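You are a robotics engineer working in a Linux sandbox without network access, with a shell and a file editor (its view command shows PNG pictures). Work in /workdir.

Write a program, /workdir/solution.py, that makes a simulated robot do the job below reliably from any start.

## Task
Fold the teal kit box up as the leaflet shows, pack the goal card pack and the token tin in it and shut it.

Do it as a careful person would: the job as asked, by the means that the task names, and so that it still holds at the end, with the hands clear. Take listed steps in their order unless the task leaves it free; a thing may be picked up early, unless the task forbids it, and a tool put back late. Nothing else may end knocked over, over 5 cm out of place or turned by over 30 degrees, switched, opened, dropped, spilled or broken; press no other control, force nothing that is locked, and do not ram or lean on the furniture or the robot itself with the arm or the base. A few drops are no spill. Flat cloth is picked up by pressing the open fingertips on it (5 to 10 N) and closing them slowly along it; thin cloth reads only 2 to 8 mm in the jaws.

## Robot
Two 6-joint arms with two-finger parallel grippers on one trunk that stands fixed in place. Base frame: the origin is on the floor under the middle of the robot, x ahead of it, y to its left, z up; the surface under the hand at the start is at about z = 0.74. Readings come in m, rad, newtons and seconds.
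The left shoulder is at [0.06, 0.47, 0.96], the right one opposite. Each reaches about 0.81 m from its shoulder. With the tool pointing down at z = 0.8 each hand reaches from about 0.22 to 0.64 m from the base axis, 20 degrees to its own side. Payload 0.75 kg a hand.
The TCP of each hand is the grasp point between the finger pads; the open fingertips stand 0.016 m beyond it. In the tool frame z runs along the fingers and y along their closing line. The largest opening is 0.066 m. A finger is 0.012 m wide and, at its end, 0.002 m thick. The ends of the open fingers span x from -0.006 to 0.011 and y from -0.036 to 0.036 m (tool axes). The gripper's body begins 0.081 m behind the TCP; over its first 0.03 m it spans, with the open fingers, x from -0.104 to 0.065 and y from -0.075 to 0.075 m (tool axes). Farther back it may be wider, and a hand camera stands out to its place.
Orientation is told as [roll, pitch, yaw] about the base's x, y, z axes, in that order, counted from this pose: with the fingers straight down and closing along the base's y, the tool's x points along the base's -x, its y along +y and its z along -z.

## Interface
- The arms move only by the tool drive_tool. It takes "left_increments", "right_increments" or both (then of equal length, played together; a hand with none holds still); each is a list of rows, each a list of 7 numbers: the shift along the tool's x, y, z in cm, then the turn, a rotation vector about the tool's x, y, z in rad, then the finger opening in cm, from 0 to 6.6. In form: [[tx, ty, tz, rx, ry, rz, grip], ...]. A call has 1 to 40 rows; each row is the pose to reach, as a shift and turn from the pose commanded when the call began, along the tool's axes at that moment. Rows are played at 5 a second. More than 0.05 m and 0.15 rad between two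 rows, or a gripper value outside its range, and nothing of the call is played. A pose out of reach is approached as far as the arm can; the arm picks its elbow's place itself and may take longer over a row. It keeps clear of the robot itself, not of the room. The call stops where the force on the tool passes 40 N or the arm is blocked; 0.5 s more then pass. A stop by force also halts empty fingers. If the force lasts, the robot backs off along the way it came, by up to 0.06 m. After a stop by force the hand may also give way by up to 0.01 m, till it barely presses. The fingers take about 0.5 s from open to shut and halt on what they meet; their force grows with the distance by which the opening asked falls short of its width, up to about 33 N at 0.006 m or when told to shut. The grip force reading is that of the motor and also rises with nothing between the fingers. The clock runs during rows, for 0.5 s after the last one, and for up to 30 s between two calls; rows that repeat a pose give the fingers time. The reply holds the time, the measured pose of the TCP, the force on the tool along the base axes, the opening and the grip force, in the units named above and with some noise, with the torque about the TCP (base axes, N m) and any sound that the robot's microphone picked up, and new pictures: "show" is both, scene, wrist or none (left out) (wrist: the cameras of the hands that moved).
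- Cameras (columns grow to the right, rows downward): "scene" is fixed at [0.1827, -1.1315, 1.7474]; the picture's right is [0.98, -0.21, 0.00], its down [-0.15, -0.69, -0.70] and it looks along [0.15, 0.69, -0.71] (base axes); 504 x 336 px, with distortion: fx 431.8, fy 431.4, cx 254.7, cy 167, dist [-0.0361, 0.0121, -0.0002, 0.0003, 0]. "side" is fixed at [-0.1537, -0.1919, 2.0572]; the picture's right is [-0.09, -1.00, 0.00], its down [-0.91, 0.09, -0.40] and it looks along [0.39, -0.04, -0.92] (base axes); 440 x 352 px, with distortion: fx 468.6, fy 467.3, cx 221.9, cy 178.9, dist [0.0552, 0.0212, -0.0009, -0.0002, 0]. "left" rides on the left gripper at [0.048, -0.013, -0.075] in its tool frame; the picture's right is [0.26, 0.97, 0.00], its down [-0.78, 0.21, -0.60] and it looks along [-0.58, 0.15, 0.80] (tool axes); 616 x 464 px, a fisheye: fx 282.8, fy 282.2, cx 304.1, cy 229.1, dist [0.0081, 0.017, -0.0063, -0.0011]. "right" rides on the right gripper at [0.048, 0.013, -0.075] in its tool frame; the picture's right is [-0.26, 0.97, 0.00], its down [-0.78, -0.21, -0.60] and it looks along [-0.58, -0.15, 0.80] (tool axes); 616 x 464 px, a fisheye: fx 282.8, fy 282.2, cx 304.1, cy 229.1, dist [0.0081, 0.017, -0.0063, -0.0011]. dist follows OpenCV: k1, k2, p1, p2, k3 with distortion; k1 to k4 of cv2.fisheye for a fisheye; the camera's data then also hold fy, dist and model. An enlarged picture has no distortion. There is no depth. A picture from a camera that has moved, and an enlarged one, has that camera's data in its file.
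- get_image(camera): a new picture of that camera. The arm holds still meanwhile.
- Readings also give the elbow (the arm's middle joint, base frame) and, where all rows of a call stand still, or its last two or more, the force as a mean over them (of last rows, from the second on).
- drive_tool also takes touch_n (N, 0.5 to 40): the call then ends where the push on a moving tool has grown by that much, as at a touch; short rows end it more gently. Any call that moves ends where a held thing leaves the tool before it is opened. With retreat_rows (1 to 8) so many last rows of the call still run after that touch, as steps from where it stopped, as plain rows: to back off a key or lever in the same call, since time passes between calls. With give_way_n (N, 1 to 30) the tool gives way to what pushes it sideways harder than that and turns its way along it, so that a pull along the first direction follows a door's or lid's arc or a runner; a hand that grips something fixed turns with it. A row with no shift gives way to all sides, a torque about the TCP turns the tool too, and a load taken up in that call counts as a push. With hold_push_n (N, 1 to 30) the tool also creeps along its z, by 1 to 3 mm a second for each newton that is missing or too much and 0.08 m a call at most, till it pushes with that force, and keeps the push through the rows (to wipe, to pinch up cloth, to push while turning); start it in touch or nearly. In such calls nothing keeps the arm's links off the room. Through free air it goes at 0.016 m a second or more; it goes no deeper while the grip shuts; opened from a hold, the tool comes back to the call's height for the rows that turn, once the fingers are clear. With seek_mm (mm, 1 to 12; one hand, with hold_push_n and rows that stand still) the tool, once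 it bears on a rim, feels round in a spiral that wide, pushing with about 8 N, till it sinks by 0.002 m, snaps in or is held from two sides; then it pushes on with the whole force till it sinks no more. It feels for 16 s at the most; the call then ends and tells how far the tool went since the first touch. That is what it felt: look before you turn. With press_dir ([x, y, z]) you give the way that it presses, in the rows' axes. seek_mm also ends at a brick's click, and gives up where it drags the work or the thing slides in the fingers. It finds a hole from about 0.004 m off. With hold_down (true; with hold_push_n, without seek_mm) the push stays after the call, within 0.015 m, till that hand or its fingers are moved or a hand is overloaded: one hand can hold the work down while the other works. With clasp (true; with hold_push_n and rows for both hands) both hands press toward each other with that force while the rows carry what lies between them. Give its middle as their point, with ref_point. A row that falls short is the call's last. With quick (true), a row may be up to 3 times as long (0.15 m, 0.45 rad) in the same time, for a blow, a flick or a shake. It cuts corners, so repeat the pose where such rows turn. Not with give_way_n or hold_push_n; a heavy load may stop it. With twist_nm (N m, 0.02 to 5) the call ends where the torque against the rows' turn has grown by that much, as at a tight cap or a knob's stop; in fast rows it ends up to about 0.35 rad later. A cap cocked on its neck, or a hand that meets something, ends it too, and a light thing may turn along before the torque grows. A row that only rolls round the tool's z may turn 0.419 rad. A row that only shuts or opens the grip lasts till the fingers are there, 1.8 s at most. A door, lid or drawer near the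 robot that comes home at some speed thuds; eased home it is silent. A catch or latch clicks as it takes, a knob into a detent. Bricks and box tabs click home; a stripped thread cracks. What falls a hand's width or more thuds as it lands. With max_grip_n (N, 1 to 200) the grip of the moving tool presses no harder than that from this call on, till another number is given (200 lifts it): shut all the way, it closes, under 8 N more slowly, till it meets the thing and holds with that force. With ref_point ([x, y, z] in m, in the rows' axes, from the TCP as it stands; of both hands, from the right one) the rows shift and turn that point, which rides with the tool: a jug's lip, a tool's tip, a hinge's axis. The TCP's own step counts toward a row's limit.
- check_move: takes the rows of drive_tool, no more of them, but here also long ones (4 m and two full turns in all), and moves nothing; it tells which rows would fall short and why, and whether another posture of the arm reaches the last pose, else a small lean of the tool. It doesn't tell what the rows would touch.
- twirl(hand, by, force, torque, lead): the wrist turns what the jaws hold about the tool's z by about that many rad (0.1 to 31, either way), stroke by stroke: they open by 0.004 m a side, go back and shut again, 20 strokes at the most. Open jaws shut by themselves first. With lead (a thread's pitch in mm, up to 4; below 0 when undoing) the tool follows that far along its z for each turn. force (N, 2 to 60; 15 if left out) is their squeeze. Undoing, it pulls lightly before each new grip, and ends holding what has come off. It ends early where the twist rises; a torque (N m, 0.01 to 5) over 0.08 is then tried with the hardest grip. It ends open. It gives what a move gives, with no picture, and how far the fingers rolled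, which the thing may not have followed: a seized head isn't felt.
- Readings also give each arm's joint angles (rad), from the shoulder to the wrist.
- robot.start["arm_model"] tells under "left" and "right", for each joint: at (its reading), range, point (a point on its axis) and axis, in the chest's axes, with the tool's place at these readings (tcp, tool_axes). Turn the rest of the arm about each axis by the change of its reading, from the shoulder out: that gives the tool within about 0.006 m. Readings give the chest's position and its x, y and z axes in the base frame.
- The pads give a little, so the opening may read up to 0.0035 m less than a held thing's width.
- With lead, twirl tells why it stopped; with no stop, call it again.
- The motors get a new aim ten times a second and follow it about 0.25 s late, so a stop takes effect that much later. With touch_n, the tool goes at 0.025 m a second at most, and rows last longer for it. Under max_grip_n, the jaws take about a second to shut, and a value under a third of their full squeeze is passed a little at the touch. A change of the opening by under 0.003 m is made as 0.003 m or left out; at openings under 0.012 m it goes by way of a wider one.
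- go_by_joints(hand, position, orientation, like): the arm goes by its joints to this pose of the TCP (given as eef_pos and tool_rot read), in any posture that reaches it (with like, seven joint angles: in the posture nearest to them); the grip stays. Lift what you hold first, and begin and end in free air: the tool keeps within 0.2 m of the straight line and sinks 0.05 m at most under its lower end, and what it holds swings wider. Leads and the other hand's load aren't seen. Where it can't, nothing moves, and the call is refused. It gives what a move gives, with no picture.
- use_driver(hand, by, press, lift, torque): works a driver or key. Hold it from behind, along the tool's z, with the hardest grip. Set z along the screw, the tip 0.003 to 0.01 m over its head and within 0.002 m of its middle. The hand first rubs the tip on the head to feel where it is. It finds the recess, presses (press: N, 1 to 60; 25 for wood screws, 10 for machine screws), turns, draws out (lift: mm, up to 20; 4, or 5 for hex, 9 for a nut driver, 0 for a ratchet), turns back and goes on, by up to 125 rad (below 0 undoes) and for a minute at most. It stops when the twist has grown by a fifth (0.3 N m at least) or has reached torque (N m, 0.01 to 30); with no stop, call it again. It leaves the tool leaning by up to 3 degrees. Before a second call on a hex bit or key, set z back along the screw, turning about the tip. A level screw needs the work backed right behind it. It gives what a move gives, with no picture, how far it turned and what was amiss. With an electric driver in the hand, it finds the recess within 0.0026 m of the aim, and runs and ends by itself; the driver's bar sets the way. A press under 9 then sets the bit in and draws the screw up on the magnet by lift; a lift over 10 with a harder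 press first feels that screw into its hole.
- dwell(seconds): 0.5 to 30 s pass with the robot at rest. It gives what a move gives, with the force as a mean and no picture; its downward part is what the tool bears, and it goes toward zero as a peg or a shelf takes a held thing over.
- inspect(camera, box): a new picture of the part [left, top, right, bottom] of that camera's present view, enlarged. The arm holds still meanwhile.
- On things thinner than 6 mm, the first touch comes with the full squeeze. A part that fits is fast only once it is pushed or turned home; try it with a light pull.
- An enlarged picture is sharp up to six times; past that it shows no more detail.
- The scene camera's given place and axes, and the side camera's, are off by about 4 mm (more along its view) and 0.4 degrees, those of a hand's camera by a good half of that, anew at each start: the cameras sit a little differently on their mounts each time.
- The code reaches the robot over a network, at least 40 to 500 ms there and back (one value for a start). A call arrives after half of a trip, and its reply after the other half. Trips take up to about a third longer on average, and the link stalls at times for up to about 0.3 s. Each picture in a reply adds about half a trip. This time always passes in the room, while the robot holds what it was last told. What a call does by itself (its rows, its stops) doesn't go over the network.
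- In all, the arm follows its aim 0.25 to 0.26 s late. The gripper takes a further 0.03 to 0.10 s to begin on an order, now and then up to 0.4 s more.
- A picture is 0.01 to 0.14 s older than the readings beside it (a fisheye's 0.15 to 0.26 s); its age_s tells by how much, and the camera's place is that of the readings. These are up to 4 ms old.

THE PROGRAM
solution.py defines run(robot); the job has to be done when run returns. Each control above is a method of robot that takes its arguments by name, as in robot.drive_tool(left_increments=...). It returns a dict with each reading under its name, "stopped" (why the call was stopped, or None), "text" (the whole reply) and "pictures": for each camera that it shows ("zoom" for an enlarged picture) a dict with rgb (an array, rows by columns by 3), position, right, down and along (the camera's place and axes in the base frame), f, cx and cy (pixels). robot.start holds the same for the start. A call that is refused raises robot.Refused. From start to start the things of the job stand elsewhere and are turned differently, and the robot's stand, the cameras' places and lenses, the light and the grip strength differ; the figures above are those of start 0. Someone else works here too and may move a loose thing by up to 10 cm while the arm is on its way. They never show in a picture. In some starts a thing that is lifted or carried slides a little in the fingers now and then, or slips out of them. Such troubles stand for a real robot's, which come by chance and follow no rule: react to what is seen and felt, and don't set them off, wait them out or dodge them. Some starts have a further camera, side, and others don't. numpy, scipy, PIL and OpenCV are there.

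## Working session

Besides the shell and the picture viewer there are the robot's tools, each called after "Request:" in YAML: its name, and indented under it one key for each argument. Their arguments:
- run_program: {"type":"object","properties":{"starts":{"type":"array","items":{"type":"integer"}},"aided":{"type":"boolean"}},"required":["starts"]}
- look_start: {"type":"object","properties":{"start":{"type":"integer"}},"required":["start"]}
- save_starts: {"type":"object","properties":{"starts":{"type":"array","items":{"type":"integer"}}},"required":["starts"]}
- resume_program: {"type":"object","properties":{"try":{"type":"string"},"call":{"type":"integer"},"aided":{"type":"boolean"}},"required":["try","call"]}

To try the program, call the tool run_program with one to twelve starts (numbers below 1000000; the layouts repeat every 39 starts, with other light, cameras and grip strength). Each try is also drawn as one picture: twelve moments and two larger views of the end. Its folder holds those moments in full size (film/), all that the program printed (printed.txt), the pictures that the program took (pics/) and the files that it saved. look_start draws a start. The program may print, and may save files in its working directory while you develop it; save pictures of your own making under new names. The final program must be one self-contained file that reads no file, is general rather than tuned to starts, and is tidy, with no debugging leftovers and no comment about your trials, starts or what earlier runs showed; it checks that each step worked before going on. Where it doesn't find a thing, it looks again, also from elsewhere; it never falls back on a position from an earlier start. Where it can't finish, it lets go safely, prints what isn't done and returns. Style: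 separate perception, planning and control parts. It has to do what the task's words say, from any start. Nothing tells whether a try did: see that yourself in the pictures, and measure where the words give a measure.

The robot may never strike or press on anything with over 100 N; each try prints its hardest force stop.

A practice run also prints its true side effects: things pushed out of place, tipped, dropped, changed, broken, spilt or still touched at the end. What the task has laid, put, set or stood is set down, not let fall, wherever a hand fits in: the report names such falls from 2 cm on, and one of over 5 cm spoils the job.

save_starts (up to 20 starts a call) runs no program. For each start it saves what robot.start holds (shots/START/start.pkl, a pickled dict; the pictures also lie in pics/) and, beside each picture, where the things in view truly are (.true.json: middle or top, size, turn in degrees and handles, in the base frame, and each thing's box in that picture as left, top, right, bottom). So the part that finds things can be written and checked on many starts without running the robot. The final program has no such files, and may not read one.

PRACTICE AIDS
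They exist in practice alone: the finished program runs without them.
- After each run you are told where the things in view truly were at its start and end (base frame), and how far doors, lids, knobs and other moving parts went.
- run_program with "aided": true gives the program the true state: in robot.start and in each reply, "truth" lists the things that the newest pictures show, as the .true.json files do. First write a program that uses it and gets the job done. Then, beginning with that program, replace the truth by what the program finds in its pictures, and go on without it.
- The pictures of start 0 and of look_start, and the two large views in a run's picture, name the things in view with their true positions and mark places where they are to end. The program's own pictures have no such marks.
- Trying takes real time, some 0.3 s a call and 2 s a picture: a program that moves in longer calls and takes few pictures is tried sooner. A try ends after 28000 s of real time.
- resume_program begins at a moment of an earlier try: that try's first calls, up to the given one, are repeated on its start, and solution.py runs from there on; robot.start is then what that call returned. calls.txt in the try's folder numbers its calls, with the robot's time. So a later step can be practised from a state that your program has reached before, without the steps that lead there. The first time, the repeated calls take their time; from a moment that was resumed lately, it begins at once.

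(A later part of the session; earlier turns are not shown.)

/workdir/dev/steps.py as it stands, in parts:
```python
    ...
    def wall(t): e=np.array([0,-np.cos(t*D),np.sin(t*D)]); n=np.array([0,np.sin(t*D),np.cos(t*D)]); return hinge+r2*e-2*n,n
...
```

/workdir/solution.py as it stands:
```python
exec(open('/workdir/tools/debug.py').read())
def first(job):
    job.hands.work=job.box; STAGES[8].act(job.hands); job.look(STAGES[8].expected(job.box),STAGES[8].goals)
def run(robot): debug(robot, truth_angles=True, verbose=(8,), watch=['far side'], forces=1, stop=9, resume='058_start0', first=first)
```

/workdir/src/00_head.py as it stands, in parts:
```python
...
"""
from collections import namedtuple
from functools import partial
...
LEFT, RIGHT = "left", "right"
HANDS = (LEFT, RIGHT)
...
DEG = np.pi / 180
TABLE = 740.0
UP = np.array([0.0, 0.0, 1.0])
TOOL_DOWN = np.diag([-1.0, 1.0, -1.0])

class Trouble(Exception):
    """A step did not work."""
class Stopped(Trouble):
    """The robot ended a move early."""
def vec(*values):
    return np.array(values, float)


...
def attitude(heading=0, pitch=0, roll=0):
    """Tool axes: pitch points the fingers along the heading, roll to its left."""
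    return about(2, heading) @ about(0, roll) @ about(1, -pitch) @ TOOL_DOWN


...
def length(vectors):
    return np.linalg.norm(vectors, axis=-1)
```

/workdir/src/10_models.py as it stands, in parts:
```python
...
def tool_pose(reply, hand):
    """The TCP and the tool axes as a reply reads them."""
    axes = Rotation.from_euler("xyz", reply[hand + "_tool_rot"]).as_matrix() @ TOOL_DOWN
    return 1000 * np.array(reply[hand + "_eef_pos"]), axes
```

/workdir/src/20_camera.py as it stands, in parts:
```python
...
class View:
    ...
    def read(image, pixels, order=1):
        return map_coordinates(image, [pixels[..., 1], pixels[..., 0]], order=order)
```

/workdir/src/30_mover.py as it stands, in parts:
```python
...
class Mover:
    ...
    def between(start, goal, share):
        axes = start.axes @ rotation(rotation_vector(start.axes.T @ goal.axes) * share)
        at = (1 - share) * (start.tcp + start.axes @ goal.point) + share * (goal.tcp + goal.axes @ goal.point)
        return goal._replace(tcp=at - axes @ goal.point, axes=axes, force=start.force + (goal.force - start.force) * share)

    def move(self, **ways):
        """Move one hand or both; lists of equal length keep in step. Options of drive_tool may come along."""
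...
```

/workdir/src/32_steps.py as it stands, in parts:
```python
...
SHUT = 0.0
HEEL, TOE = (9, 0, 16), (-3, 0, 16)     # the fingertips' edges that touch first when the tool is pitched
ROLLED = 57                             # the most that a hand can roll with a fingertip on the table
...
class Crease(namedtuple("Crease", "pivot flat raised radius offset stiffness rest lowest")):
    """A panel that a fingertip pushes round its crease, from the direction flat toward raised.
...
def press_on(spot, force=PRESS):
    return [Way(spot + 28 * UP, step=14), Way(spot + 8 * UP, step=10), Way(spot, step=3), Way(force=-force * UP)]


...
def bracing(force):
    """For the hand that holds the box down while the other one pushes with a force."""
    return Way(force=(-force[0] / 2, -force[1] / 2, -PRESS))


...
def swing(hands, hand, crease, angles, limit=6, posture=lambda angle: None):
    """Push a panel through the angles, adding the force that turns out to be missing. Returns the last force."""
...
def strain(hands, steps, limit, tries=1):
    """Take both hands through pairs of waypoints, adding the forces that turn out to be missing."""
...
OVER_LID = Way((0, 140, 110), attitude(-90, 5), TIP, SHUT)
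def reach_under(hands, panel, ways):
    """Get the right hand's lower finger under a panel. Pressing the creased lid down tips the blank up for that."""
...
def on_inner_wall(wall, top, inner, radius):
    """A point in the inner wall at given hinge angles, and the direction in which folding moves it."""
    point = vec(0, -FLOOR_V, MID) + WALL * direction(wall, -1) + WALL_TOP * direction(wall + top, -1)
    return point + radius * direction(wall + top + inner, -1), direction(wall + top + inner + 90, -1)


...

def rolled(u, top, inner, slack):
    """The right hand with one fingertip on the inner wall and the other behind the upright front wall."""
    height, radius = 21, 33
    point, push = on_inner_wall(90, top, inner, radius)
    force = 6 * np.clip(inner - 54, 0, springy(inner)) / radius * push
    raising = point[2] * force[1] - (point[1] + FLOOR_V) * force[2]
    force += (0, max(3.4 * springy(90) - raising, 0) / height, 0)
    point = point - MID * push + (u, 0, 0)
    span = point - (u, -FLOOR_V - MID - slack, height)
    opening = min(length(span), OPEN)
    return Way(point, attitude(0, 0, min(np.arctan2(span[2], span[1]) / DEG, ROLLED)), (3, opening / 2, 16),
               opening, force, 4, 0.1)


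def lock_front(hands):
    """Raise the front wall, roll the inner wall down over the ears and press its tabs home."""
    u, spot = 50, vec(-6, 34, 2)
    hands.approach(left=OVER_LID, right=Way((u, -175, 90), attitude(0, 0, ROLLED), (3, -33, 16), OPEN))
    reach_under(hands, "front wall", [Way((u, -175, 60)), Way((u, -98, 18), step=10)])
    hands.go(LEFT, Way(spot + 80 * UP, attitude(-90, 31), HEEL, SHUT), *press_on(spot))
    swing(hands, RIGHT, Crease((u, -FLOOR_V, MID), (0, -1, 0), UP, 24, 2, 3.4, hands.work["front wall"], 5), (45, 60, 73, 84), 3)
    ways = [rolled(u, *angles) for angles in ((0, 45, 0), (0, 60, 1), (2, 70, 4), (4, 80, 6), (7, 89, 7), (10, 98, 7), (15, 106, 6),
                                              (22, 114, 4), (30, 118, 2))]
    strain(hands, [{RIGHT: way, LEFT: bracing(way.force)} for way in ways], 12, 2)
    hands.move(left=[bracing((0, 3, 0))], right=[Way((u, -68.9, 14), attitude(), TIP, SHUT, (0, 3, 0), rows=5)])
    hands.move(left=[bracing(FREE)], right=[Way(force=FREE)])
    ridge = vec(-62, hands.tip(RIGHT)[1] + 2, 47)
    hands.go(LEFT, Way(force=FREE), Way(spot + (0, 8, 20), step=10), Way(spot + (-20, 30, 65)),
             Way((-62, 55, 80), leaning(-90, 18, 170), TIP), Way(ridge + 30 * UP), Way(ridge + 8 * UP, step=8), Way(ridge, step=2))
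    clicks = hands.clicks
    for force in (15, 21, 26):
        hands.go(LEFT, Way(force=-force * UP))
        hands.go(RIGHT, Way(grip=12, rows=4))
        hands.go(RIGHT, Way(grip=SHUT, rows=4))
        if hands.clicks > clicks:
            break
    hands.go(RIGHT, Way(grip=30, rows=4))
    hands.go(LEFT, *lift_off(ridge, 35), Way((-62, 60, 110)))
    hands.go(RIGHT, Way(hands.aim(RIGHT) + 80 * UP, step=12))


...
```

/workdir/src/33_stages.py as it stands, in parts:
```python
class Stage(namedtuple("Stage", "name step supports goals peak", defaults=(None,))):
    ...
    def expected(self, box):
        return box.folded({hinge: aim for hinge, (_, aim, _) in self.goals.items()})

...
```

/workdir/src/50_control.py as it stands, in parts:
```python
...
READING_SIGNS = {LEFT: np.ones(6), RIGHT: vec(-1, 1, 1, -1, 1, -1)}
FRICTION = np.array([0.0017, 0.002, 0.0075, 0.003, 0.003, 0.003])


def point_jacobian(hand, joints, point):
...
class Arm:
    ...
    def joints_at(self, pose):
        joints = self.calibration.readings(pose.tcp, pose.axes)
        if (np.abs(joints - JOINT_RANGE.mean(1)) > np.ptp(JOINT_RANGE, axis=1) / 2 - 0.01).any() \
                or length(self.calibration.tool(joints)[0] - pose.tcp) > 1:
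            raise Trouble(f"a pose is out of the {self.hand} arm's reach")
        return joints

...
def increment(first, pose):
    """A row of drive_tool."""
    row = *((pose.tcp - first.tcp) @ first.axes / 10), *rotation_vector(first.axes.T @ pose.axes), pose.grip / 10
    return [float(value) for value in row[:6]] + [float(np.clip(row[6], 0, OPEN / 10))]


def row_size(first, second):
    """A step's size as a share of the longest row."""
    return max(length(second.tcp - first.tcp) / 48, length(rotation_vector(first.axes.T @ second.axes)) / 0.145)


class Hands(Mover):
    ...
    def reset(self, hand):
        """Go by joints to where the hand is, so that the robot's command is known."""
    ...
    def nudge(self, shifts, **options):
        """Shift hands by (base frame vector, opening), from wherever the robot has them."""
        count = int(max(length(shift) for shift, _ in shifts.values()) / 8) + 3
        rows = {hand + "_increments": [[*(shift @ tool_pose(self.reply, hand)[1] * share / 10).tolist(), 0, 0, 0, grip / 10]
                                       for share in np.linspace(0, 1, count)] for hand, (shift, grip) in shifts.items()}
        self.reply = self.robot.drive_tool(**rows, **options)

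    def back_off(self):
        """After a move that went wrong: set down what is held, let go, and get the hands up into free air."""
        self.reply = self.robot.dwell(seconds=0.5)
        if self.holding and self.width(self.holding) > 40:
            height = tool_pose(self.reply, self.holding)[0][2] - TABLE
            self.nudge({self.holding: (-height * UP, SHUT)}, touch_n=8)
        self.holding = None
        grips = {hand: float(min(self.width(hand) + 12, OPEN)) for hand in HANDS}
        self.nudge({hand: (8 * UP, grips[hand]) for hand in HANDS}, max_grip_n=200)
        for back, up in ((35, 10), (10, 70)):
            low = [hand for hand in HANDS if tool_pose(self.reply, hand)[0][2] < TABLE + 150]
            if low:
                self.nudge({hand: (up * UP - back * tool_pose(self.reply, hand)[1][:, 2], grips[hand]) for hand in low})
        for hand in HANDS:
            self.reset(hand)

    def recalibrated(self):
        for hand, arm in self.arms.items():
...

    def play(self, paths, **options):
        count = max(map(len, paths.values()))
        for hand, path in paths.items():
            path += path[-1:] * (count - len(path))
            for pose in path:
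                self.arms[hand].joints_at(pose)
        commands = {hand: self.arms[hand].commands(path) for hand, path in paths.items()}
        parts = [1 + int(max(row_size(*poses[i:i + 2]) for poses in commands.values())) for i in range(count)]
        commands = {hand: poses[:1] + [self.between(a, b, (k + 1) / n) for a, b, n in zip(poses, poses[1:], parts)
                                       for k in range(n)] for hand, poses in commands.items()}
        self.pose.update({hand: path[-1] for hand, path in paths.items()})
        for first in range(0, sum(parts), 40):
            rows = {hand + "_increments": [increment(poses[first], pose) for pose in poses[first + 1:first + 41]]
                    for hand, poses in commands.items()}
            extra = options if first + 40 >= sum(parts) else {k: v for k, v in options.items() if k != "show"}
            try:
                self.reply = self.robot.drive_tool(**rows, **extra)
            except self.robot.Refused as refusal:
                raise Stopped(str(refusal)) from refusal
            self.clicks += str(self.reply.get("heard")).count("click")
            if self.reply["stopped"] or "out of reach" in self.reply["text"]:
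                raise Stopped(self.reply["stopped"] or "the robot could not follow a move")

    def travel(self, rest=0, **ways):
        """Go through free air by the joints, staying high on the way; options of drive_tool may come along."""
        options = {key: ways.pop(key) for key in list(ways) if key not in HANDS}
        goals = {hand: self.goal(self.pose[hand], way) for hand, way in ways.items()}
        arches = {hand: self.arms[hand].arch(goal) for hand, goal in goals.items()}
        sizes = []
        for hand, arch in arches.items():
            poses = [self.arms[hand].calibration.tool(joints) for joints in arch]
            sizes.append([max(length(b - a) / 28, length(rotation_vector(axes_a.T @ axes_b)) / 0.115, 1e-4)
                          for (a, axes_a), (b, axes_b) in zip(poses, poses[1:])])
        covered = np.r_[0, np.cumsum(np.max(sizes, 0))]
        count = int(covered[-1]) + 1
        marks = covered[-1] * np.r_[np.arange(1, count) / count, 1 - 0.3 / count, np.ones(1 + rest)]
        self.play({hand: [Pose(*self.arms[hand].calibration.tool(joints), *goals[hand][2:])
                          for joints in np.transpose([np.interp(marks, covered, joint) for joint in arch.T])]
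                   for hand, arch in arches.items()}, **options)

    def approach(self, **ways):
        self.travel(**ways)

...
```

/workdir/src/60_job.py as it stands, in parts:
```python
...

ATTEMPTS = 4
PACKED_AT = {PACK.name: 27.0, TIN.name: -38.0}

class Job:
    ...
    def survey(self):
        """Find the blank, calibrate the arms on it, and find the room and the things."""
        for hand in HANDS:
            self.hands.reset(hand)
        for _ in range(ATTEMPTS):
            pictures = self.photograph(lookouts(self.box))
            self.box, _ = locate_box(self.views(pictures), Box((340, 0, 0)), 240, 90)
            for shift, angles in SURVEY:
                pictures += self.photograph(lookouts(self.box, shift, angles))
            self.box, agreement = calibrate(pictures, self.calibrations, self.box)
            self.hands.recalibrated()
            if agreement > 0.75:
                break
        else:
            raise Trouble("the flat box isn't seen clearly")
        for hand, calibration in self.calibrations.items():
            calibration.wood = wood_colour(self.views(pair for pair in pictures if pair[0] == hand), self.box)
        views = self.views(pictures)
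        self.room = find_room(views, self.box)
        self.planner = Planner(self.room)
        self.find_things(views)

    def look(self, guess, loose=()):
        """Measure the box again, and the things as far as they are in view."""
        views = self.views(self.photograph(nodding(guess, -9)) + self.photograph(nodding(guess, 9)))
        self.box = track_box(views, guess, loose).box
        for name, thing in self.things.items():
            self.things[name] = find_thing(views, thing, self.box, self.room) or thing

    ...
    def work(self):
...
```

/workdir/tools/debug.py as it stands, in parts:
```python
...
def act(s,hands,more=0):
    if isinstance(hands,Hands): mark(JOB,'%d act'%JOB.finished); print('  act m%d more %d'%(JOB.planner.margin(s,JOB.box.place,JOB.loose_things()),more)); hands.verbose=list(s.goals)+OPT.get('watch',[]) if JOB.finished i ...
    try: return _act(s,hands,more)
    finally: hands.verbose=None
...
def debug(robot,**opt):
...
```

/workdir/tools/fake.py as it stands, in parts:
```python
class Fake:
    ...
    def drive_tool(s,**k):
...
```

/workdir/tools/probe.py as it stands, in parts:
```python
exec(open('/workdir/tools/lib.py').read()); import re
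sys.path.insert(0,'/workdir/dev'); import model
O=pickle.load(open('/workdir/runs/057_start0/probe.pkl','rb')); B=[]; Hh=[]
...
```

```bash
cd /workdir; cat > /tmp/e.py <<'E'
import sys; sys.path.insert(0,'/workdir/tools'); from sub import sub
s=open('src/50_control.py').read()
a=s.index('    def play(self, paths'); b=s.index('    def travel(self')
s=s[:a]+'''    def play(self, paths, **options):
        count = max(map(len, paths.values()))
        for hand, path in paths.items():
            path += path[-1:] * (count - len(path))
            for pose in path:
                self.arms[hand].joints_at(pose)
        commands = {hand: self.arms[hand].commands(path) for hand, path in paths.items()}
        self.pose.update({hand: path[-1] for hand, path in paths.items()})
        while commands:
            commands = self.send(commands, options)

    def send(self, commands, options):
        """Make one call; the first commands are those that the robot has. Returns what is left to send."""
        steps = [list(zip(poses, poses[1:])) for poses in commands.values()]
        parts = [1 + int(max(row_size(*step) for step in together)) for together in zip(*steps)]
        commands = {hand: poses[:1] + [self.between(a, b, (k + 1) / n) for a, b, n in zip(poses, poses[1:], parts)
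                                       for k in range(n)] for hand, poses in commands.items()}
        rows = {hand + "_increments": [increment(poses[0], pose) for pose in poses[1:MOST_ROWS + 1]]
                for hand, poses in commands.items()}
        last = sum(parts) <= MOST_ROWS
        try:
            self.reply = self.robot.drive_tool(**rows, **{k: v for k, v in options.items() if last or k != "show"})
        except self.robot.Refused as refusal:
            raise Stopped(str(refusal)) from refusal
        self.clicks += str(self.reply.get("heard")).count("click")
        stop = self.reply["stopped"] or ""
        if "left the tool" in stop and not self.holding:
            # A panel has come away from the fingers, as it may; the robot now holds the pose that it measures.
            row = min(int(re.search(r"row (\\d+)", stop)[1]), sum(parts))
            return {hand: [Pose(*tool_pose(self.reply, hand), *poses[row][2:])] + poses[row:]
                    for hand, poses in commands.items()}
        if stop or "out of reach" in self.reply["text"]:
            raise Stopped(stop or "the robot could not follow a move")
        return {} if last else {hand: poses[MOST_ROWS:] for hand, poses in commands.items()}

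'''+s[b:]
s=s.replace('''FRICTION = np.array([0.0017, 0.002, 0.0075, 0.003, 0.003, 0.003])
''','''FRICTION = np.array([0.0017, 0.002, 0.0075, 0.003, 0.003, 0.003])
MOST_ROWS = 40
''')
s=s.replace('''        for hand in HANDS:
            self.reset(hand)

    def recal''','''        for _ in range(ATTEMPTS):
            try:
                for hand in HANDS:
                    self.reset(hand)
                return
            except self.robot.Refused:
                self.nudge({LEFT: (vec(10, 40, 25), grips[LEFT]), RIGHT: (vec(10, -40, 25), grips[RIGHT])})
        raise Trouble("the arms are stuck")

    def recal''')
open('src/50_control.py','w').write(s)
sub('src/60_job.py','ATTEMPTS = 4\n','')
sub('src/00_head.py','TABLE = 740.0\n','TABLE = 740.0\nATTEMPTS = 4\n')
sub('src/00_head.py','from collections import','import re\nfrom collections import')
s=open('src/32_steps.py').read()
a=s.index('def rolled('); b=s.index('    ridge = vec(-62')
s=s[:a]+'''def rolled(u, top, inner):
    """The right hand with one fingertip on the inner wall and the other behind the upright front wall."""
    height, radius = 27, 30
    point, push = on_inner_wall(90, top, inner, radius)
    force = 3.6 * max(inner - 54, 0) / radius * push
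    raising = point[2] * force[1] - (point[1] + FLOOR_V) * force[2]
    force += (0, max(140 - raising, 0) / height, 0)
    upper, lower = point - MID * push + (u, 0, 0), vec(u, -FLOOR_V - MID, height)
    span = upper - lower
    return Way((upper + lower) / 2, attitude(0, 0, min(np.arctan2(span[2], span[1]) / DEG, ROLLED)), TIP,
               length(span), force, 4, 0.1)


def lock_front(hands):
    """Raise the front wall, roll the inner wall down over the ears and press its tabs home."""
    u, spot = 50, vec(-6, 34, 2)
    hands.approach(left=OVER_LID, right=Way((u, -175, 90), attitude(0, 0, ROLLED), (3, -33, 16), OPEN))
    reach_under(hands, "front wall", [Way((u, -175, 60)), Way((u, -98, 18), step=10)])
    hands.go(LEFT, Way(spot + 80 * UP, attitude(-90, 31), HEEL, SHUT), *press_on(spot))
    swing(hands, RIGHT, Crease((u, -FLOOR_V, MID), (0, -1, 0), UP, 27, 2, 3.4, hands.work["front wall"], 5), (45, 60, 73, 84), 3)
    ways = [rolled(u, *angles) for angles in ((0, 35), (0, 60), (3, 75))]
    strain(hands, [{RIGHT: way, LEFT: bracing(way.force)} for way in ways], 2)
    for v, z, roll, weight in ((-58, 40, 32, 7), (-57, 36, 22, 14), (-58, 32, 14, 20), (-58, 28, 8, 24)):
        hands.move(left=[bracing((0, 2, 0))], right=[Way((u, v, z), attitude(0, 0, roll), force=(0, 2, -weight), step=2, turn=0.05)])
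        hands.go(RIGHT, Way(grip=SHUT, rows=2), max_grip_n=6)
    for _ in range(6):
        hands.go(RIGHT, Way(grip=SHUT, rows=6), max_grip_n=200)
        width = hands.width(RIGHT)
        if width < 10:
            break
        at = vec(u, width / 2 - FLOOR_V - MID, np.interp(width, (10, 24), (13, 20)))
        hands.go(RIGHT, Way(at, attitude(), force=(0, 2, np.interp(width, (10, 24), (0, -12))), grip=width + 6, rows=4))
    hands.move(left=[bracing(FREE)], right=[Way(force=FREE)])
'''+s[b:]
open('src/32_steps.py','w').write(s)
E
python3 /tmp/e.py; cat tools/last.sh; sed -i "s/watch=\['far side'\]/watch=['far side','near side']/" solution.py; cat src/34_planner.py | sed -n 1,110p
```

```text
#!/bin/bash
d=$(ls -d /workdir/runs/* | tail -1); cat $d/out.txt; tail -5 $d/printed.txt
# ======================================================================================
# Planning: where on the table each step can be done
# ======================================================================================

PLACES = np.array(list(product(np.arange(250, 461, 14), np.arange(-200, 181, 14), np.arange(-42, 43, 6))), float)
SPOTS = np.array(list(product(np.arange(260, 641, 20), np.arange(-440, 321, 20), np.arange(0, 360, 30))), float)
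HOPELESS = -12.0
LEAD = vec(5, 5, 0.8)       # mm by which a command leads the hand for each newton that it exerts


class Rehearsal(Mover):
    """Records the poses of a step without a robot."""

    def __init__(self, work):
        super().__init__()
        self.work, self.poses = work, {hand: [] for hand in HANDS}

    def play(self, paths, **_):
        for hand, path in paths.items():
            self.poses[hand] += path
            self.pose[hand] = path[-1]

    def approach(self, **ways):
        self.play({hand: [self.goal(self.pose[hand], way)] for hand, way in ways.items()})

    def tip(self, hand):
        return self.aim(hand)

    def width(self, hand):
        return self.pose[hand].grip

    def missing(self, _):
        return np.zeros(3)


def thinned(rows, cell):
    """The indices of one row for each occupied cell."""
    return np.unique(np.round(rows / cell), axis=0, return_index=True)[1]


def hand_points(pose):
    ribs = [np.linspace(finger[:4], finger[4:], 4).reshape(-1, 3) for finger in fingers(pose.grip)]
    return np.vstack([*ribs, GRIPPER_BODY]) @ pose.axes.T + pose.tcp


def reach_margin(hand, tcp, axes):
    """How far poses are from the arm's limits, at 3 mm for a degree."""
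    joints = inverse(hand, tcp, axes) / DEG
    low, high = vec(-170, -100, 22, -168, 13, -168), vec(170, 67, 160, 168, 122, 168)
    return 3 * np.minimum(joints - low, high - joints).min(-1)


def carried(points, places):
    """Points that ride with the work, for each of its places (x, y, yaw)."""
    moved = points @ about(2, -places[:, 2]) + np.c_[places[:, :2], np.zeros(len(places))][:, None]
    return moved.astype(np.float32)


class Walls:
    """The box as an obstacle: its panels from some height up."""

    def __init__(self, box, lowest=8):
        points = np.vstack([box.points(), box.outline()])
        self.tree = cKDTree(points[points[:, 2] > TABLE + lowest])

    def distance(self, points):
        return np.minimum(self.tree.query(points, distance_upper_bound=50)[0], 50)


class Demand:
    """What moves ask of the work's place: reach for the arms, free room, and table under some of its points."""

    def __init__(self, step, work, supports=((0, 0),), solid=True):
        rehearsal = Rehearsal(work.moved((0, 0, 0)))
        step(rehearsal)
        self.poses, cloud, commanded = {}, [rehearsal.work.outline()] if solid else [], []
        for hand, poses in rehearsal.poses.items():
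            if poses:
                tcp, axes = np.array([pose.tcp for pose in poses]), np.array([pose.axes for pose in poses])
                keep = thinned(np.c_[tcp, 200 * axes[..., 2], 100 * axes[..., 0]], 30)
                self.poses[hand] = tcp[keep], axes[keep]
                cloud += [hand_points(pose) for pose in poses]
                commanded += [hand_points(pose) + LEAD * pose.force for pose in poses]
        self.cloud, commanded = (points[thinned(points, 16 if solid else 1)] for points in map(np.vstack, (cloud, commanded)))
        self.commanded = commanded[commanded[:, 2] < TABLE + 130]
        self.low = self.cloud[self.cloud[:, 2] < TABLE + 45]
        self.supports = np.array([(*point, TABLE) for point in supports], float)

    @classmethod
    def of_hold(cls, hold, work, force=FREE):
        def step(hands):
            hands.approach(**{hold.hand: hover(hold)})
            hands.approach(**{hold.hand: hold.way._replace(force=force)})
        return cls(step, work, solid=False)

    def margins(self, places, room, obstacles=()):
        """The least room to spare at each place."""
        turns = about(2, places[:, 2])[:, None]
        margins = np.min([reach_margin(hand, carried(tcp, places), turns @ axes).min(1)
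                          for hand, (tcp, axes) in self.poses.items()], 0)
        margins = np.minimum(margins, room.support(carried(self.supports, places)).min(1))
        for clearance, points in ((body_clearance, self.commanded), (room.clearance, self.cloud)):
            good = margins > HOPELESS
            margins[good] = np.minimum(margins[good], clearance(carried(points, places[good])).min(1))
        return self.among(margins, places, obstacles)

    def among(self, margins, places, obstacles):
        margins = margins.copy()
        for obstacle in obstacles:
            good = margins > HOPELESS
```

Request:
resume_program:
  try: "058_start0"
  call: 326
  aided: true

```text
start 0: the program ran to its end; ended at 816 s after 40 calls; force stops 1, the hardest at 45 N; side effects: kit box is still touched; kit box front is still touched; kit box inner is still touched; picture: runs/061_start0/film.png
truly, at the start (base frame, m): teal kit box middle [0.326, -0.105, 0.741], turned -3.0 degrees; goal card pack middle [0.554, -0.119, 0.749], turned -78.0 degrees; teal kit box inside top [0.326, -0.103, 0.743], turned -3.0 degrees; token tin middle [0.527, 0.025, 0.749], turned -111.0 degrees; teal kit box inner wall middle [0.319, -0.247, 0.741], turned to 0.0 degrees (shut 90.0, open 0.0); teal kit box wall top middle [0.32, -0.223, 0.741], turned to -0.0 degrees (shut 90.0, open 0.0); teal kit box front wall middle [0.321, -0.198, 0.741], turned to -0.0 degrees (shut 90.0, open 0.0); teal kit box right front ear middle [0.426, -0.206, 0.741], turned to -0.0 degrees (shut 90.0, open 0.0); teal kit box lid middle [0.336, 0.076, 0.741], turned to 0.0 degrees (shut 90.0, open 0.0); teal kit box back wall middle [0.331, -0.012, 0.741], turned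 to -0.0 degrees (shut 90.0, open 0.0); teal kit box left front ear middle [0.216, -0.194, 0.741], turned to -0.0 degrees (shut 90.0, open 0.0); teal kit box right lid wing middle [0.432, 0.074, 0.741], turned to 0.0 degrees (shut 90.0, open 0.0); box leaflet middle [0.529, -0.475, 0.873], turned -90.0 degrees; teal kit box right back ear middle [0.436, -0.018, 0.741], turned to 0.0 degrees (shut 90.0, open 0.0); teal kit box lid flap middle [0.34, 0.159, 0.741], turned to 0.0 degrees (shut 90.0, open 0.0); teal kit box left lid wing middle [0.241, 0.084, 0.741], turned to 0.0 degrees (shut 90.0, open 0.0)
truly, at the end (base frame, m): teal kit box middle [0.388, 0.037, 0.741], turned -6.0 degrees; goal card pack middle [0.554, -0.119, 0.749], turned -78.0 degrees; teal kit box inside top [0.388, 0.039, 0.743], turned -6.0 degrees; token tin middle [0.527, 0.025, 0.749], turned -111.0 degrees; teal kit box right front ear middle [0.443, -0.033, 0.768], turned to 98.4 degrees (shut 90.0, open 0.0); teal kit box inner wall middle [0.383, -0.011, 0.789], turned to 87.7 degrees (shut 90.0, open 0.0); teal kit box wall top middle [0.381, -0.032, 0.788], turned to 7.6 degrees (shut 90.0, open 0.0); teal kit box front wall middle [0.381, -0.033, 0.763], turned to 91.8 degrees (shut 90.0, open 0.0); teal kit box back wall middle [0.397, 0.13, 0.741], turned to -0.0 degrees (shut 90.0, open 0.0); teal kit box left back ear middle [0.331, 0.112, 0.767], turned to 89.1 degrees (shut 90.0, open 0.0); teal kit box right side middle [0.476, 0.028, 0.763], turned to 79.1 degrees (shut 90.0, open 0.0); teal kit box right back ear middle [0.459, 0.1, 0.767], turned to 87.1 degrees (shut 90.0, open 0.0); teal kit box left side middle [0.3, 0.046, 0.763], turned to 78.9 degrees (shut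 90.0, open 0.0); teal kit box left front ear middle [0.32, -0.021, 0.768], turned to 98.1 degrees (shut 90.0, open 0.0); teal kit box lid middle [0.406, 0.213, 0.766], turned to 22.0 degrees (shut 90.0, open 0.0); teal kit box left lid wing middle [0.311, 0.225, 0.767], turned to 0.1 degrees (shut 90.0, open 0.0)
truly, parts that move: teal kit box inner wall turns from 90 (shut) to 0 (open) degrees: 0 at the start, 0 to 87.7 on the way, 87.7 at the end; teal kit box wall top turns from 90 (shut) to 0 (open) degrees: -0 at the start, -0 to 11.5 on the way, 7.6 at the end; teal kit box front wall turns from 90 (shut) to 0 (open) degrees: -0 at the start, -0 to 94.2 on the way, 91.8 at the end; teal kit box right front ear turns from 90 (shut) to 0 (open) degrees: -0 at the start, -0 to 107.8 on the way, 98.4 at the end; teal kit box lid turns from 90 (shut) to 0 (open) degrees: 0 at the start, 0 to 24.8 on the way, 22 at the end; teal kit box back wall turns from 90 (shut) to 0 (open) degrees: -0 at the start, -1.5 to 2.9 on the way, -0 at the end; teal kit box left front ear turns from 90 (shut) to 0 (open) degrees: -0 at the start, -0 to 108.6 on the way, 98.1 at the end; teal kit box right lid wing turns from 90 (shut) to 0 (open) degrees: 0 at the start, 0 to 0.1 on the way, 0.1 at the end
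```

```bash
cd /workdir; bash tools/last.sh | tail -n +11 | sed -E 's/l\(-6 34 2\)e[^w]*w[0-9]+ F\([^)]*\)g[0-9]+//' | cut -c1-200
```

```text
    798.0 r(50 -64 52)e(-9 8 4)f(0 5 0)w52 F(0 -1 3)g1  fw=92 wt=0 iw=52 Ffe=95 Nfe=96 Fs=71 Ns=69 (388 37 -6 z0 t0)
    799.2 r(50 -60 47)e(-2 2 0)f(1 3 -1)w48 F(-4 -7 3)g0  fw=90 wt=1 iw=56 Ffe=93 Nfe=94 Fs=71 Ns=70 (388 37 -6 z0 t0)
    800.2 r(50 -58 43)e(-1 0 1)f(0 0 -3)w44 F(0 -1 -2)g0  fw=91 wt=3 iw=65 Ffe=97 Nfe=99 Fs=72 Ns=71 (388 37 -6 z0 t0)
    802.0  r(50 -58 40)e(0 2 4)f(0 2 -7)w44 F(-5 -10 14)g0 fw=94 wt=8 iw=66 Ffe=103 Nfe=105 Fs=73 Ns=72 (388 37 -6 z0 t0)
    807.9 r(50 -58 40)e(0 4 3)f(0 2 -7)w33 F(-1 -4 12)g4 fw=94 wt=4 iw=77 Ffe=104 Nfe=106 Fs=75 Ns=74 (388 37 -6 z0 t0)
    809.8  r(50 -57 36)e(0 3 8)f(0 2 -14)w30 F(-2 -5 21)g3 fw=94 wt=8 iw=77 Ffe=106 Nfe=107 Fs=76 Ns=76 (388 37 -6 z0 t0)
    810.9 r(50 -57 36)e(1 3 7)f(0 2 -14)w30 F(-2 -5 20)g4 fw=94 wt=8 iw=79 Ffe=106 Nfe=107 Fs=76 Ns=76 (388 37 -6 z0 t0)
    812.7  r(50 -58 32)e(1 4 12)f(0 2 -20)w29 F(-7 -13 28)g4 fw=94 wt=10 iw=80 Ffe=107 Nfe=108 Fs=77 Ns=77 (388 37 -6 z0 t0)
    813.7 r(50 -58 32)e(1 4 12)f(0 2 -20)w29 F(-6 -11 27)g3 fw=94 wt=10 iw=81 Ffe=107 Nfe=108 Fs=78 Ns=78 (388 37 -6 z0 t0)
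    815.5  r(50 -58 28)e(1 4 16)f(0 2 -24)w28 F(-5 -10 37)g6 fw=94 wt=12 iw=82 Ffe=108 Nfe=109 Fs=79 Ns=79 (388 37 -6 z0 t0)
   keys 816.2 [('stopped in row 1 (right hand)', 'the force on the tool passed its limit at 45 N (the readings')]
    816.2 r(50 -58 28)e(2 4 16)f(0 2 -24)w33 F(2 1 1)g1 fw=92 wt=8 iw=87 Ffe=98 Nfe=102 Fs=79 Ns=79 (388 37 -6 z0 t0)
EXC Stopped('stopped in row 1 (right hand): the force on the tool passed its limit at 45 N (the readings are from after the stop); the commanded pose is now the measured one') [('first', 3), ('act', 5
t 816 wall 68 cpu 5 calls 40
```

```bash
cd /workdir; cat > solution.py <<'E'
exec(open('/workdir/tools/debug.py').read())
def first(job):
    job.hands.work=job.box; STAGES[1].act(job.hands,22); job.look(STAGES[1].expected(job.box),STAGES[1].goals)
def run(robot): debug(robot, truth_angles=True, verbose=(1,), watch=['far front ear','far back ear'], forces=1, stop=9, resume='058_start0', first=first)
E
```

```text
(no output)
```

Request:
resume_program:
  try: "058_start0"
  call: 60
  aided: true

```text
start 0: the program ran to its end; ended at 237 s after 40 calls; force stops 0; side effects: none; picture: runs/062_start0/film.png
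truly, at the start (base frame, m): teal kit box middle [0.326, -0.105, 0.741], turned -3.0 degrees; goal card pack middle [0.554, -0.119, 0.749], turned -78.0 degrees; teal kit box inside top [0.326, -0.103, 0.743], turned -3.0 degrees; token tin middle [0.527, 0.025, 0.749], turned -111.0 degrees; teal kit box inner wall middle [0.319, -0.247, 0.741], turned to 0.0 degrees (shut 90.0, open 0.0); teal kit box wall top middle [0.32, -0.223, 0.741], turned to -0.0 degrees (shut 90.0, open 0.0); teal kit box front wall middle [0.321, -0.198, 0.741], turned to -0.0 degrees (shut 90.0, open 0.0); teal kit box right front ear middle [0.426, -0.206, 0.741], turned to -0.0 degrees (shut 90.0, open 0.0); teal kit box lid middle [0.336, 0.076, 0.741], turned to 0.0 degrees (shut 90.0, open 0.0); teal kit box back wall middle [0.331, -0.012, 0.741], turned to -0.0 degrees (shut 90.0, open 0.0); teal kit box left front ear middle [0.216, -0.194, 0.741], turned to -0.0 degrees (shut 90.0, open 0.0); teal kit box right lid wing middle [0.432, 0.074, 0.741], turned to 0.0 degrees (shut 90.0, open 0.0); box leaflet middle [0.529, -0.475, 0.873], turned -90.0 degrees; teal kit box right back ear middle [0.436, -0.018, 0.741], turned to 0.0 degrees (shut 90.0, open 0.0); teal kit box lid flap middle [0.34, 0.159, 0.741], turned to 0.0 degrees (shut 90.0, open 0.0); teal kit box left lid wing middle [0.241, 0.084, 0.741], turned to 0.0 degrees (shut 90.0, open 0.0)
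truly, at the end (base frame, m): teal kit box middle [0.334, 0.036, 0.742], turned -17.0 degrees; goal card pack middle [0.554, -0.119, 0.749], turned -78.0 degrees; teal kit box inside top [0.334, 0.038, 0.743], turned -17.0 degrees; token tin middle [0.527, 0.025, 0.749], turned -111.0 degrees; teal kit box lid flap middle [0.406, 0.279, 0.798], turned to 1.4 degrees (shut 90.0, open 0.0); teal kit box lid middle [0.384, 0.205, 0.767], turned to 22.1 degrees (shut 90.0, open 0.0); teal kit box right front ear middle [0.392, -0.08, 0.763], turned to -5.5 degrees (shut 90.0, open 0.0); teal kit box left lid wing middle [0.293, 0.235, 0.768], turned to 0.1 degrees (shut 90.0, open 0.0); teal kit box right lid wing middle [0.476, 0.18, 0.768], turned to 0.1 degrees (shut 90.0, open 0.0); teal kit box right side middle [0.416, 0.012, 0.763], turned to 83.5 degrees (shut 90.0, open 0.0); teal kit box back wall middle [0.36, 0.126, 0.741], turned to -0.0 degrees (shut 90.0, open 0.0); teal kit box right back ear middle [0.447, 0.099, 0.762], turned to -9.8 degrees (shut 90.0, open 0.0); teal kit box front wall middle [0.307, -0.053, 0.742], turned to 0.5 degrees (shut 90.0, open 0.0); teal kit box wall top middle [0.3, -0.077, 0.742], turned to 0.4 degrees (shut 90.0, open 0.0); teal kit box inner wall middle [0.293, -0.1, 0.743], turned to 1.1 degrees (shut 90.0, open 0.0); teal kit box left back ear middle [0.259, 0.155, 0.743], turned to 1.4 degrees (shut 90.0, open 0.0)
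truly, parts that move: teal kit box inner wall turns from 90 (shut) to 0 (open) degrees: 0 at the start, 0 to 1.4 on the way, 1.1 at the end; teal kit box wall top turns from 90 (shut) to 0 (open) degrees: -0 at the start, -0 to 0.4 on the way, 0.4 at the end; teal kit box front wall turns from 90 (shut) to 0 (open) degrees: -0 at the start, -2.2 to 0.5 on the way, 0.5 at the end; teal kit box right front ear turns from 90 (shut) to 0 (open) degrees: -0 at the start, -19.7 to 24.5 on the way, -5.5 at the end; teal kit box lid turns from 90 (shut) to 0 (open) degrees: 0 at the start, 0 to 29.2 on the way, 22.1 at the end; teal kit box back wall turns from 90 (shut) to 0 (open) degrees: -0 at the start, -1.6 to 0.5 on the way, -0 at the end; teal kit box left front ear turns from 90 (shut) to 0 (open) degrees: -0 at the start, -0 to -0 on the way, 0 at the end; teal kit box right lid wing turns from 90 (shut) to 0 (open) degrees: 0 at the start, 0 to 0.1 on the way, 0.1 at the end
```

```bash
cd /workdir; bash tools/last.sh | tail -n +7 | sed -E 's/l\(-30 10 2\)e[^w]*w[0-9]+ F\([^)]*\)g[0-9]+//' | cut -c1-200
```

```text
    211.5 r(115 -58 8)e(3 -3 -3)f(-1 0 3)w66 F(10 7 -11)g0  Fs=12 Ffe=24 Fbe=0 (334 36 -16 z1 t1)
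    212.7 r(112 -58 16)e(3 -4 -6)f(-3 0 4)w66 F(10 5 -13)g0  Fs=24 Ffe=20 Fbe=0 (334 36 -17 z1 t1)
    214.0 r(107 -58 23)e(2 -3 -3)f(-4 0 5)w66 F(11 3 -12)g0  Fs=50 Ffe=12 Fbe=0 (334 36 -16 z1 t1)
    215.2 r(101 -58 28)e(-1 0 -1)f(-6 1 5)w66 F(11 4 -11)g0  Fs=83 Ffe=10 Fbe=0 (334 37 -16 z1 t0)
    216.5 r(93 -58 31)e(-7 7 12)f(-6 1 4)w66 F(10 6 -4)g0  Fs=103 Ffe=10 Fbe=0 (334 36 -16 z1 t0)
    217.7 r(85 -58 33)e(-1 2 5)f(-5 2 -2)w66 F(12 5 -3)g0  Fs=108 Ffe=9 Fbe=0 (334 36 -16 z1 t0)
    219.0 r(77 -58 32)e(7 -4 1)f(-5 2 -6)w66 F(13 5 -1)g0  Fs=112 Ffe=9 Fbe=0 (334 36 -16 z1 t1)
    220.2 r(69 -58 29)e(-4 1 3)f(-5 4 -9)w65 F(10 5 2)g0  Fs=138 Ffe=-5 Fbe=-6 (334 36 -17 z0 t0)
    221.4 r(63 -58 24)e(3 1 3)f(-3 4 -11)w64 F(7 3 13)g0  Fs=144 Ffe=-20 Fbe=-20 (334 36 -17 z0 t0)
    222.7 r(57 -58 18)e(12 1 5)f(-2 4 -13)w64 F(7 2 18)g0  Fs=144 Ffe=-19 Fbe=-24 (334 36 -17 z0 t0)
    224.1 r(54 -58 11)e(16 1 11)f(-1 3 -14)w63 F(4 -2 26)g0  Fs=144 Ffe=-19 Fbe=-24 (334 36 -17 z0 t0)
    225.0 r(54 -58 11)e(16 1 11)f(-1 3 -14)w63 F(6 -1 26)g0  Fs=144 Ffe=-18 Fbe=-24 (334 36 -17 z0 t0)
    228.1 r(98 -58 29)e(-2 -1 0)f(0 0 0)w66 F(-4 -5 3)g0  Fs=86 Ffe=-6 Fbe=-10 (334 36 -17 z0 t0)
    230.7 l(-30 10 92)e(1 -1 1)f(0 0 0)w66 F(0 -1 -4)g0 r(125 -58 110)e(1 -1 2)f(0 0 0)w66 F(1 2 -5)g0 Fs=84 Ffe=-6 Fbe=-10 (334 36 -17 z1 t0)
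  237 see (330 35 -17) moved (-1 3 0) true(334 36 -17 z1 t0) Fs=83/83 n847
DONE
t 237 wall 68 cpu 6 calls 40
```

```bash
cd /workdir; cat > solution.py <<'E'
exec(open('/workdir/tools/debug.py').read())
def first(job):
    job.hands.work=job.box; STAGES[3].act(job.hands,0); job.look(STAGES[3].expected(job.box),STAGES[3].goals)
def run(robot): debug(robot, truth_angles=True, verbose=(3,), watch=['far side'], forces=1, stop=9, resume='058_start0', first=first, camera='left')
E
```

```text
(no output)
```

Request:
resume_program:
  try: "058_start0"
  call: 140
  aided: true

```text
start 0: the program ran to its end; ended at 365 s after 34 calls; force stops 1, the hardest at 44 N; side effects: none; picture: runs/063_start0/film.png
truly, at the start (base frame, m): teal kit box middle [0.326, -0.105, 0.741], turned -3.0 degrees; goal card pack middle [0.554, -0.119, 0.749], turned -78.0 degrees; teal kit box inside top [0.326, -0.103, 0.743], turned -3.0 degrees; token tin middle [0.527, 0.025, 0.749], turned -111.0 degrees; teal kit box inner wall middle [0.319, -0.247, 0.741], turned to 0.0 degrees (shut 90.0, open 0.0); teal kit box wall top middle [0.32, -0.223, 0.741], turned to -0.0 degrees (shut 90.0, open 0.0); teal kit box front wall middle [0.321, -0.198, 0.741], turned to -0.0 degrees (shut 90.0, open 0.0); teal kit box right front ear middle [0.426, -0.206, 0.741], turned to -0.0 degrees (shut 90.0, open 0.0); teal kit box lid middle [0.336, 0.076, 0.741], turned to 0.0 degrees (shut 90.0, open 0.0); teal kit box back wall middle [0.331, -0.012, 0.741], turned to -0.0 degrees (shut 90.0, open 0.0); teal kit box left front ear middle [0.216, -0.194, 0.741], turned to -0.0 degrees (shut 90.0, open 0.0); teal kit box right lid wing middle [0.432, 0.074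, 0.741], turned to 0.0 degrees (shut 90.0, open 0.0); box leaflet middle [0.529, -0.475, 0.873], turned -90.0 degrees; teal kit box right back ear middle [0.436, -0.018, 0.741], turned to 0.0 degrees (shut 90.0, open 0.0); teal kit box lid flap middle [0.34, 0.159, 0.741], turned to 0.0 degrees (shut 90.0, open 0.0); teal kit box left lid wing middle [0.241, 0.084, 0.741], turned to 0.0 degrees (shut 90.0, open 0.0)
truly, at the end (base frame, m): teal kit box middle [0.383, 0.062, 0.742], turned 18.0 degrees; goal card pack middle [0.554, -0.119, 0.749], turned -78.0 degrees; teal kit box inside top [0.382, 0.064, 0.744], turned 18.0 degrees; token tin middle [0.527, 0.025, 0.749], turned -111.0 degrees; teal kit box right lid wing middle [0.418, 0.262, 0.767], turned to 0.1 degrees (shut 90.0, open 0.0); teal kit box right back ear middle [0.424, 0.148, 0.77], turned to 87.6 degrees (shut 90.0, open 0.0); teal kit box lid middle [0.328, 0.23, 0.766], turned to 22.9 degrees (shut 90.0, open 0.0); teal kit box lid flap middle [0.303, 0.304, 0.797], turned to 1.3 degrees (shut 90.0, open 0.0); teal kit box left front ear middle [0.328, -0.056, 0.762], turned to -1.3 degrees (shut 90.0, open 0.0); teal kit box wall top middle [0.419, -0.05, 0.742], turned to 0.1 degrees (shut 90.0, open 0.0); teal kit box front wall middle [0.412, -0.027, 0.742], turned to 0.4 degrees (shut 90.0, open 0.0); teal kit box right front ear middle [0.5, 0.0, 0.761], turned to -4.7 degrees (shut 90.0, open 0.0); teal kit box inner wall middle [0.427, -0.073, 0.742], turned to 0.9 degrees (shut 90.0, open 0.0); teal kit box back wall middle [0.353, 0.151, 0.742], turned to -1.8 degrees (shut 90.0, open 0.0); teal kit box right side middle [0.468, 0.09, 0.763], turned to 74.2 degrees (shut 90.0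, open 0.0); teal kit box left side middle [0.299, 0.035, 0.763], turned to 79.9 degrees (shut 90.0, open 0.0)
truly, parts that move: teal kit box inner wall turns from 90 (shut) to 0 (open) degrees: 0 at the start, 0 to 1.4 on the way, 0.9 at the end; teal kit box wall top turns from 90 (shut) to 0 (open) degrees: -0 at the start, -0.2 to 0.4 on the way, 0.1 at the end; teal kit box front wall turns from 90 (shut) to 0 (open) degrees: -0 at the start, -2.3 to 2 on the way, 0.4 at the end; teal kit box right front ear turns from 90 (shut) to 0 (open) degrees: -0 at the start, -19.3 to 24.5 on the way, -4.7 at the end; teal kit box lid turns from 90 (shut) to 0 (open) degrees: 0 at the start, 0 to 26.9 on the way, 22.9 at the end; teal kit box back wall turns from 90 (shut) to 0 (open) degrees: -0 at the start, -2.7 to 0.6 on the way, -1.8 at the end; teal kit box left front ear turns from 90 (shut) to 0 (open) degrees: -0 at the start, -14.6 to 24.3 on the way, -1.3 at the end; teal kit box right lid wing turns from 90 (shut) to 0 (open) degrees: 0 at the start, 0 to 0.1 on the way, 0.1 at the end
```

```bash
cd /workdir; bash tools/last.sh | tail -n +3 | sed -E 's/r\(0 -92 2\)e[^w]*w[0-9]+ F\([^)]*\)g[0-9]+//' | cut -c1-200; ls runs/063_start0/pics | tr '\n' ' '
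```

```text
    337.1 l(108 103 15)e(-2 1 -1)f(0 0 0)w0 F(1 0 3)g25  Fbe=-8 Fs=81 (383 62 18 z1 t0)
    339.4 l(82 104 19)e(-1 -1 -1)f(-1 0 0)w0 F(8 -7 -5)g25  Fbe=16 Fs=86 (383 62 18 z1 t0)
    340.6 l(73 102 20)e(-1 -1 0)f(-1 0 1)w0 F(7 -6 -4)g25  Fbe=28 Fs=87 (383 62 18 z1 t0)
    341.8 l(66 97 21)e(1 0 0)f(0 0 1)w0 F(6 -4 -5)g25  Fbe=38 Fs=89 (382 62 18 z1 t0)
    343.3 l(59 91 22)e(2 0 0)f(-1 -1 1)w0 F(7 -6 -4)g25  Fbe=52 Fs=94 (382 62 18 z2 t2)
    344.5 l(54 83 23)e(4 2 0)f(-1 -1 1)w0 F(8 -4 -4)g25  Fbe=68 Fs=93 (382 62 18 z3 t2)
    345.8 l(52 75 23)e(5 1 0)f(-1 -1 0)w0 F(7 -5 -5)g25  Fbe=94 Fs=92 (382 62 18 z3 t2)
    347.0 l(51 66 23)e(-6 -4 0)f(-1 -1 1)w0 F(4 -7 -5)g26  Fbe=109 Fs=80 (382 62 18 z1 t1)
    348.2 l(53 57 23)e(-2 0 -1)f(0 0 1)w0 F(0 -1 3)g25  Fbe=120 Fs=78 (382 62 18 z1 t1)
    349.5 l(57 49 23)e(2 -1 0)f(0 0 1)w0 F(-3 6 4)g26  Fbe=137 Fs=76 (382 62 18 z1 t1)
    350.7 l(63 42 22)e(4 0 2)f(0 1 1)w0 F(-1 4 3)g26  Fbe=152 Fs=74 (382 62 18 z1 t0)
    352.0 l(70 36 21)e(2 1 -1)f(0 2 1)w0 F(-3 7 3)g25  Fbe=162 Fs=74 (382 62 18 z1 t0)
    352.8 l(70 36 21)e(2 1 -1)f(0 1 1)w0 F(-3 6 3)g26  Fbe=163 Fs=74 (382 62 18 z1 t0)
    355.9 l(57 88 23)e(1 0 0)f(0 0 0)w0 F(-5 4 2)g25  Fbe=88 Fs=74 (382 62 18 z1 t0)
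    358.6 l(62 97 112)e(0 -1 1)f(0 0 0)w0 F(-1 0 -5)g26 r(0 -92 92)e(1 1 2)f(0 0 0)w65 F(2 0 -5)g0 Fbe=88 Fs=74 (383 62 18 z1 t0)
  365 see (380 60 18) moved (0 0 0) true(383 62 18 z1 t0) Fbe=88/87 n760
DONE
t 365 wall 54 cpu 5 calls 34
175_left.json 175_left.png 175_right.json 175_right.png 177_left.json 177_left.png 179_left.json 179_left.png 181_left.json 181_left.png 183_left.json 183_left.png 186_left.json 186_left.png 188_left.json 188_left.png 190_left.json 190_left.png 192_left.json 192_left.png 194_left.json 194_left.png 196_left.json 196_left.png 198_left.json 198_left.png 200_left.json 200_left.png 202_left.json 202_left.png 204_left.json 204_left.png 206_left.json 206_left.png 208_left.json 208_left.png 209_left.json 209_left.png 209_right.json 209_right.png 211_left.json 211_left.png 211_right.json 211_right.png 
```

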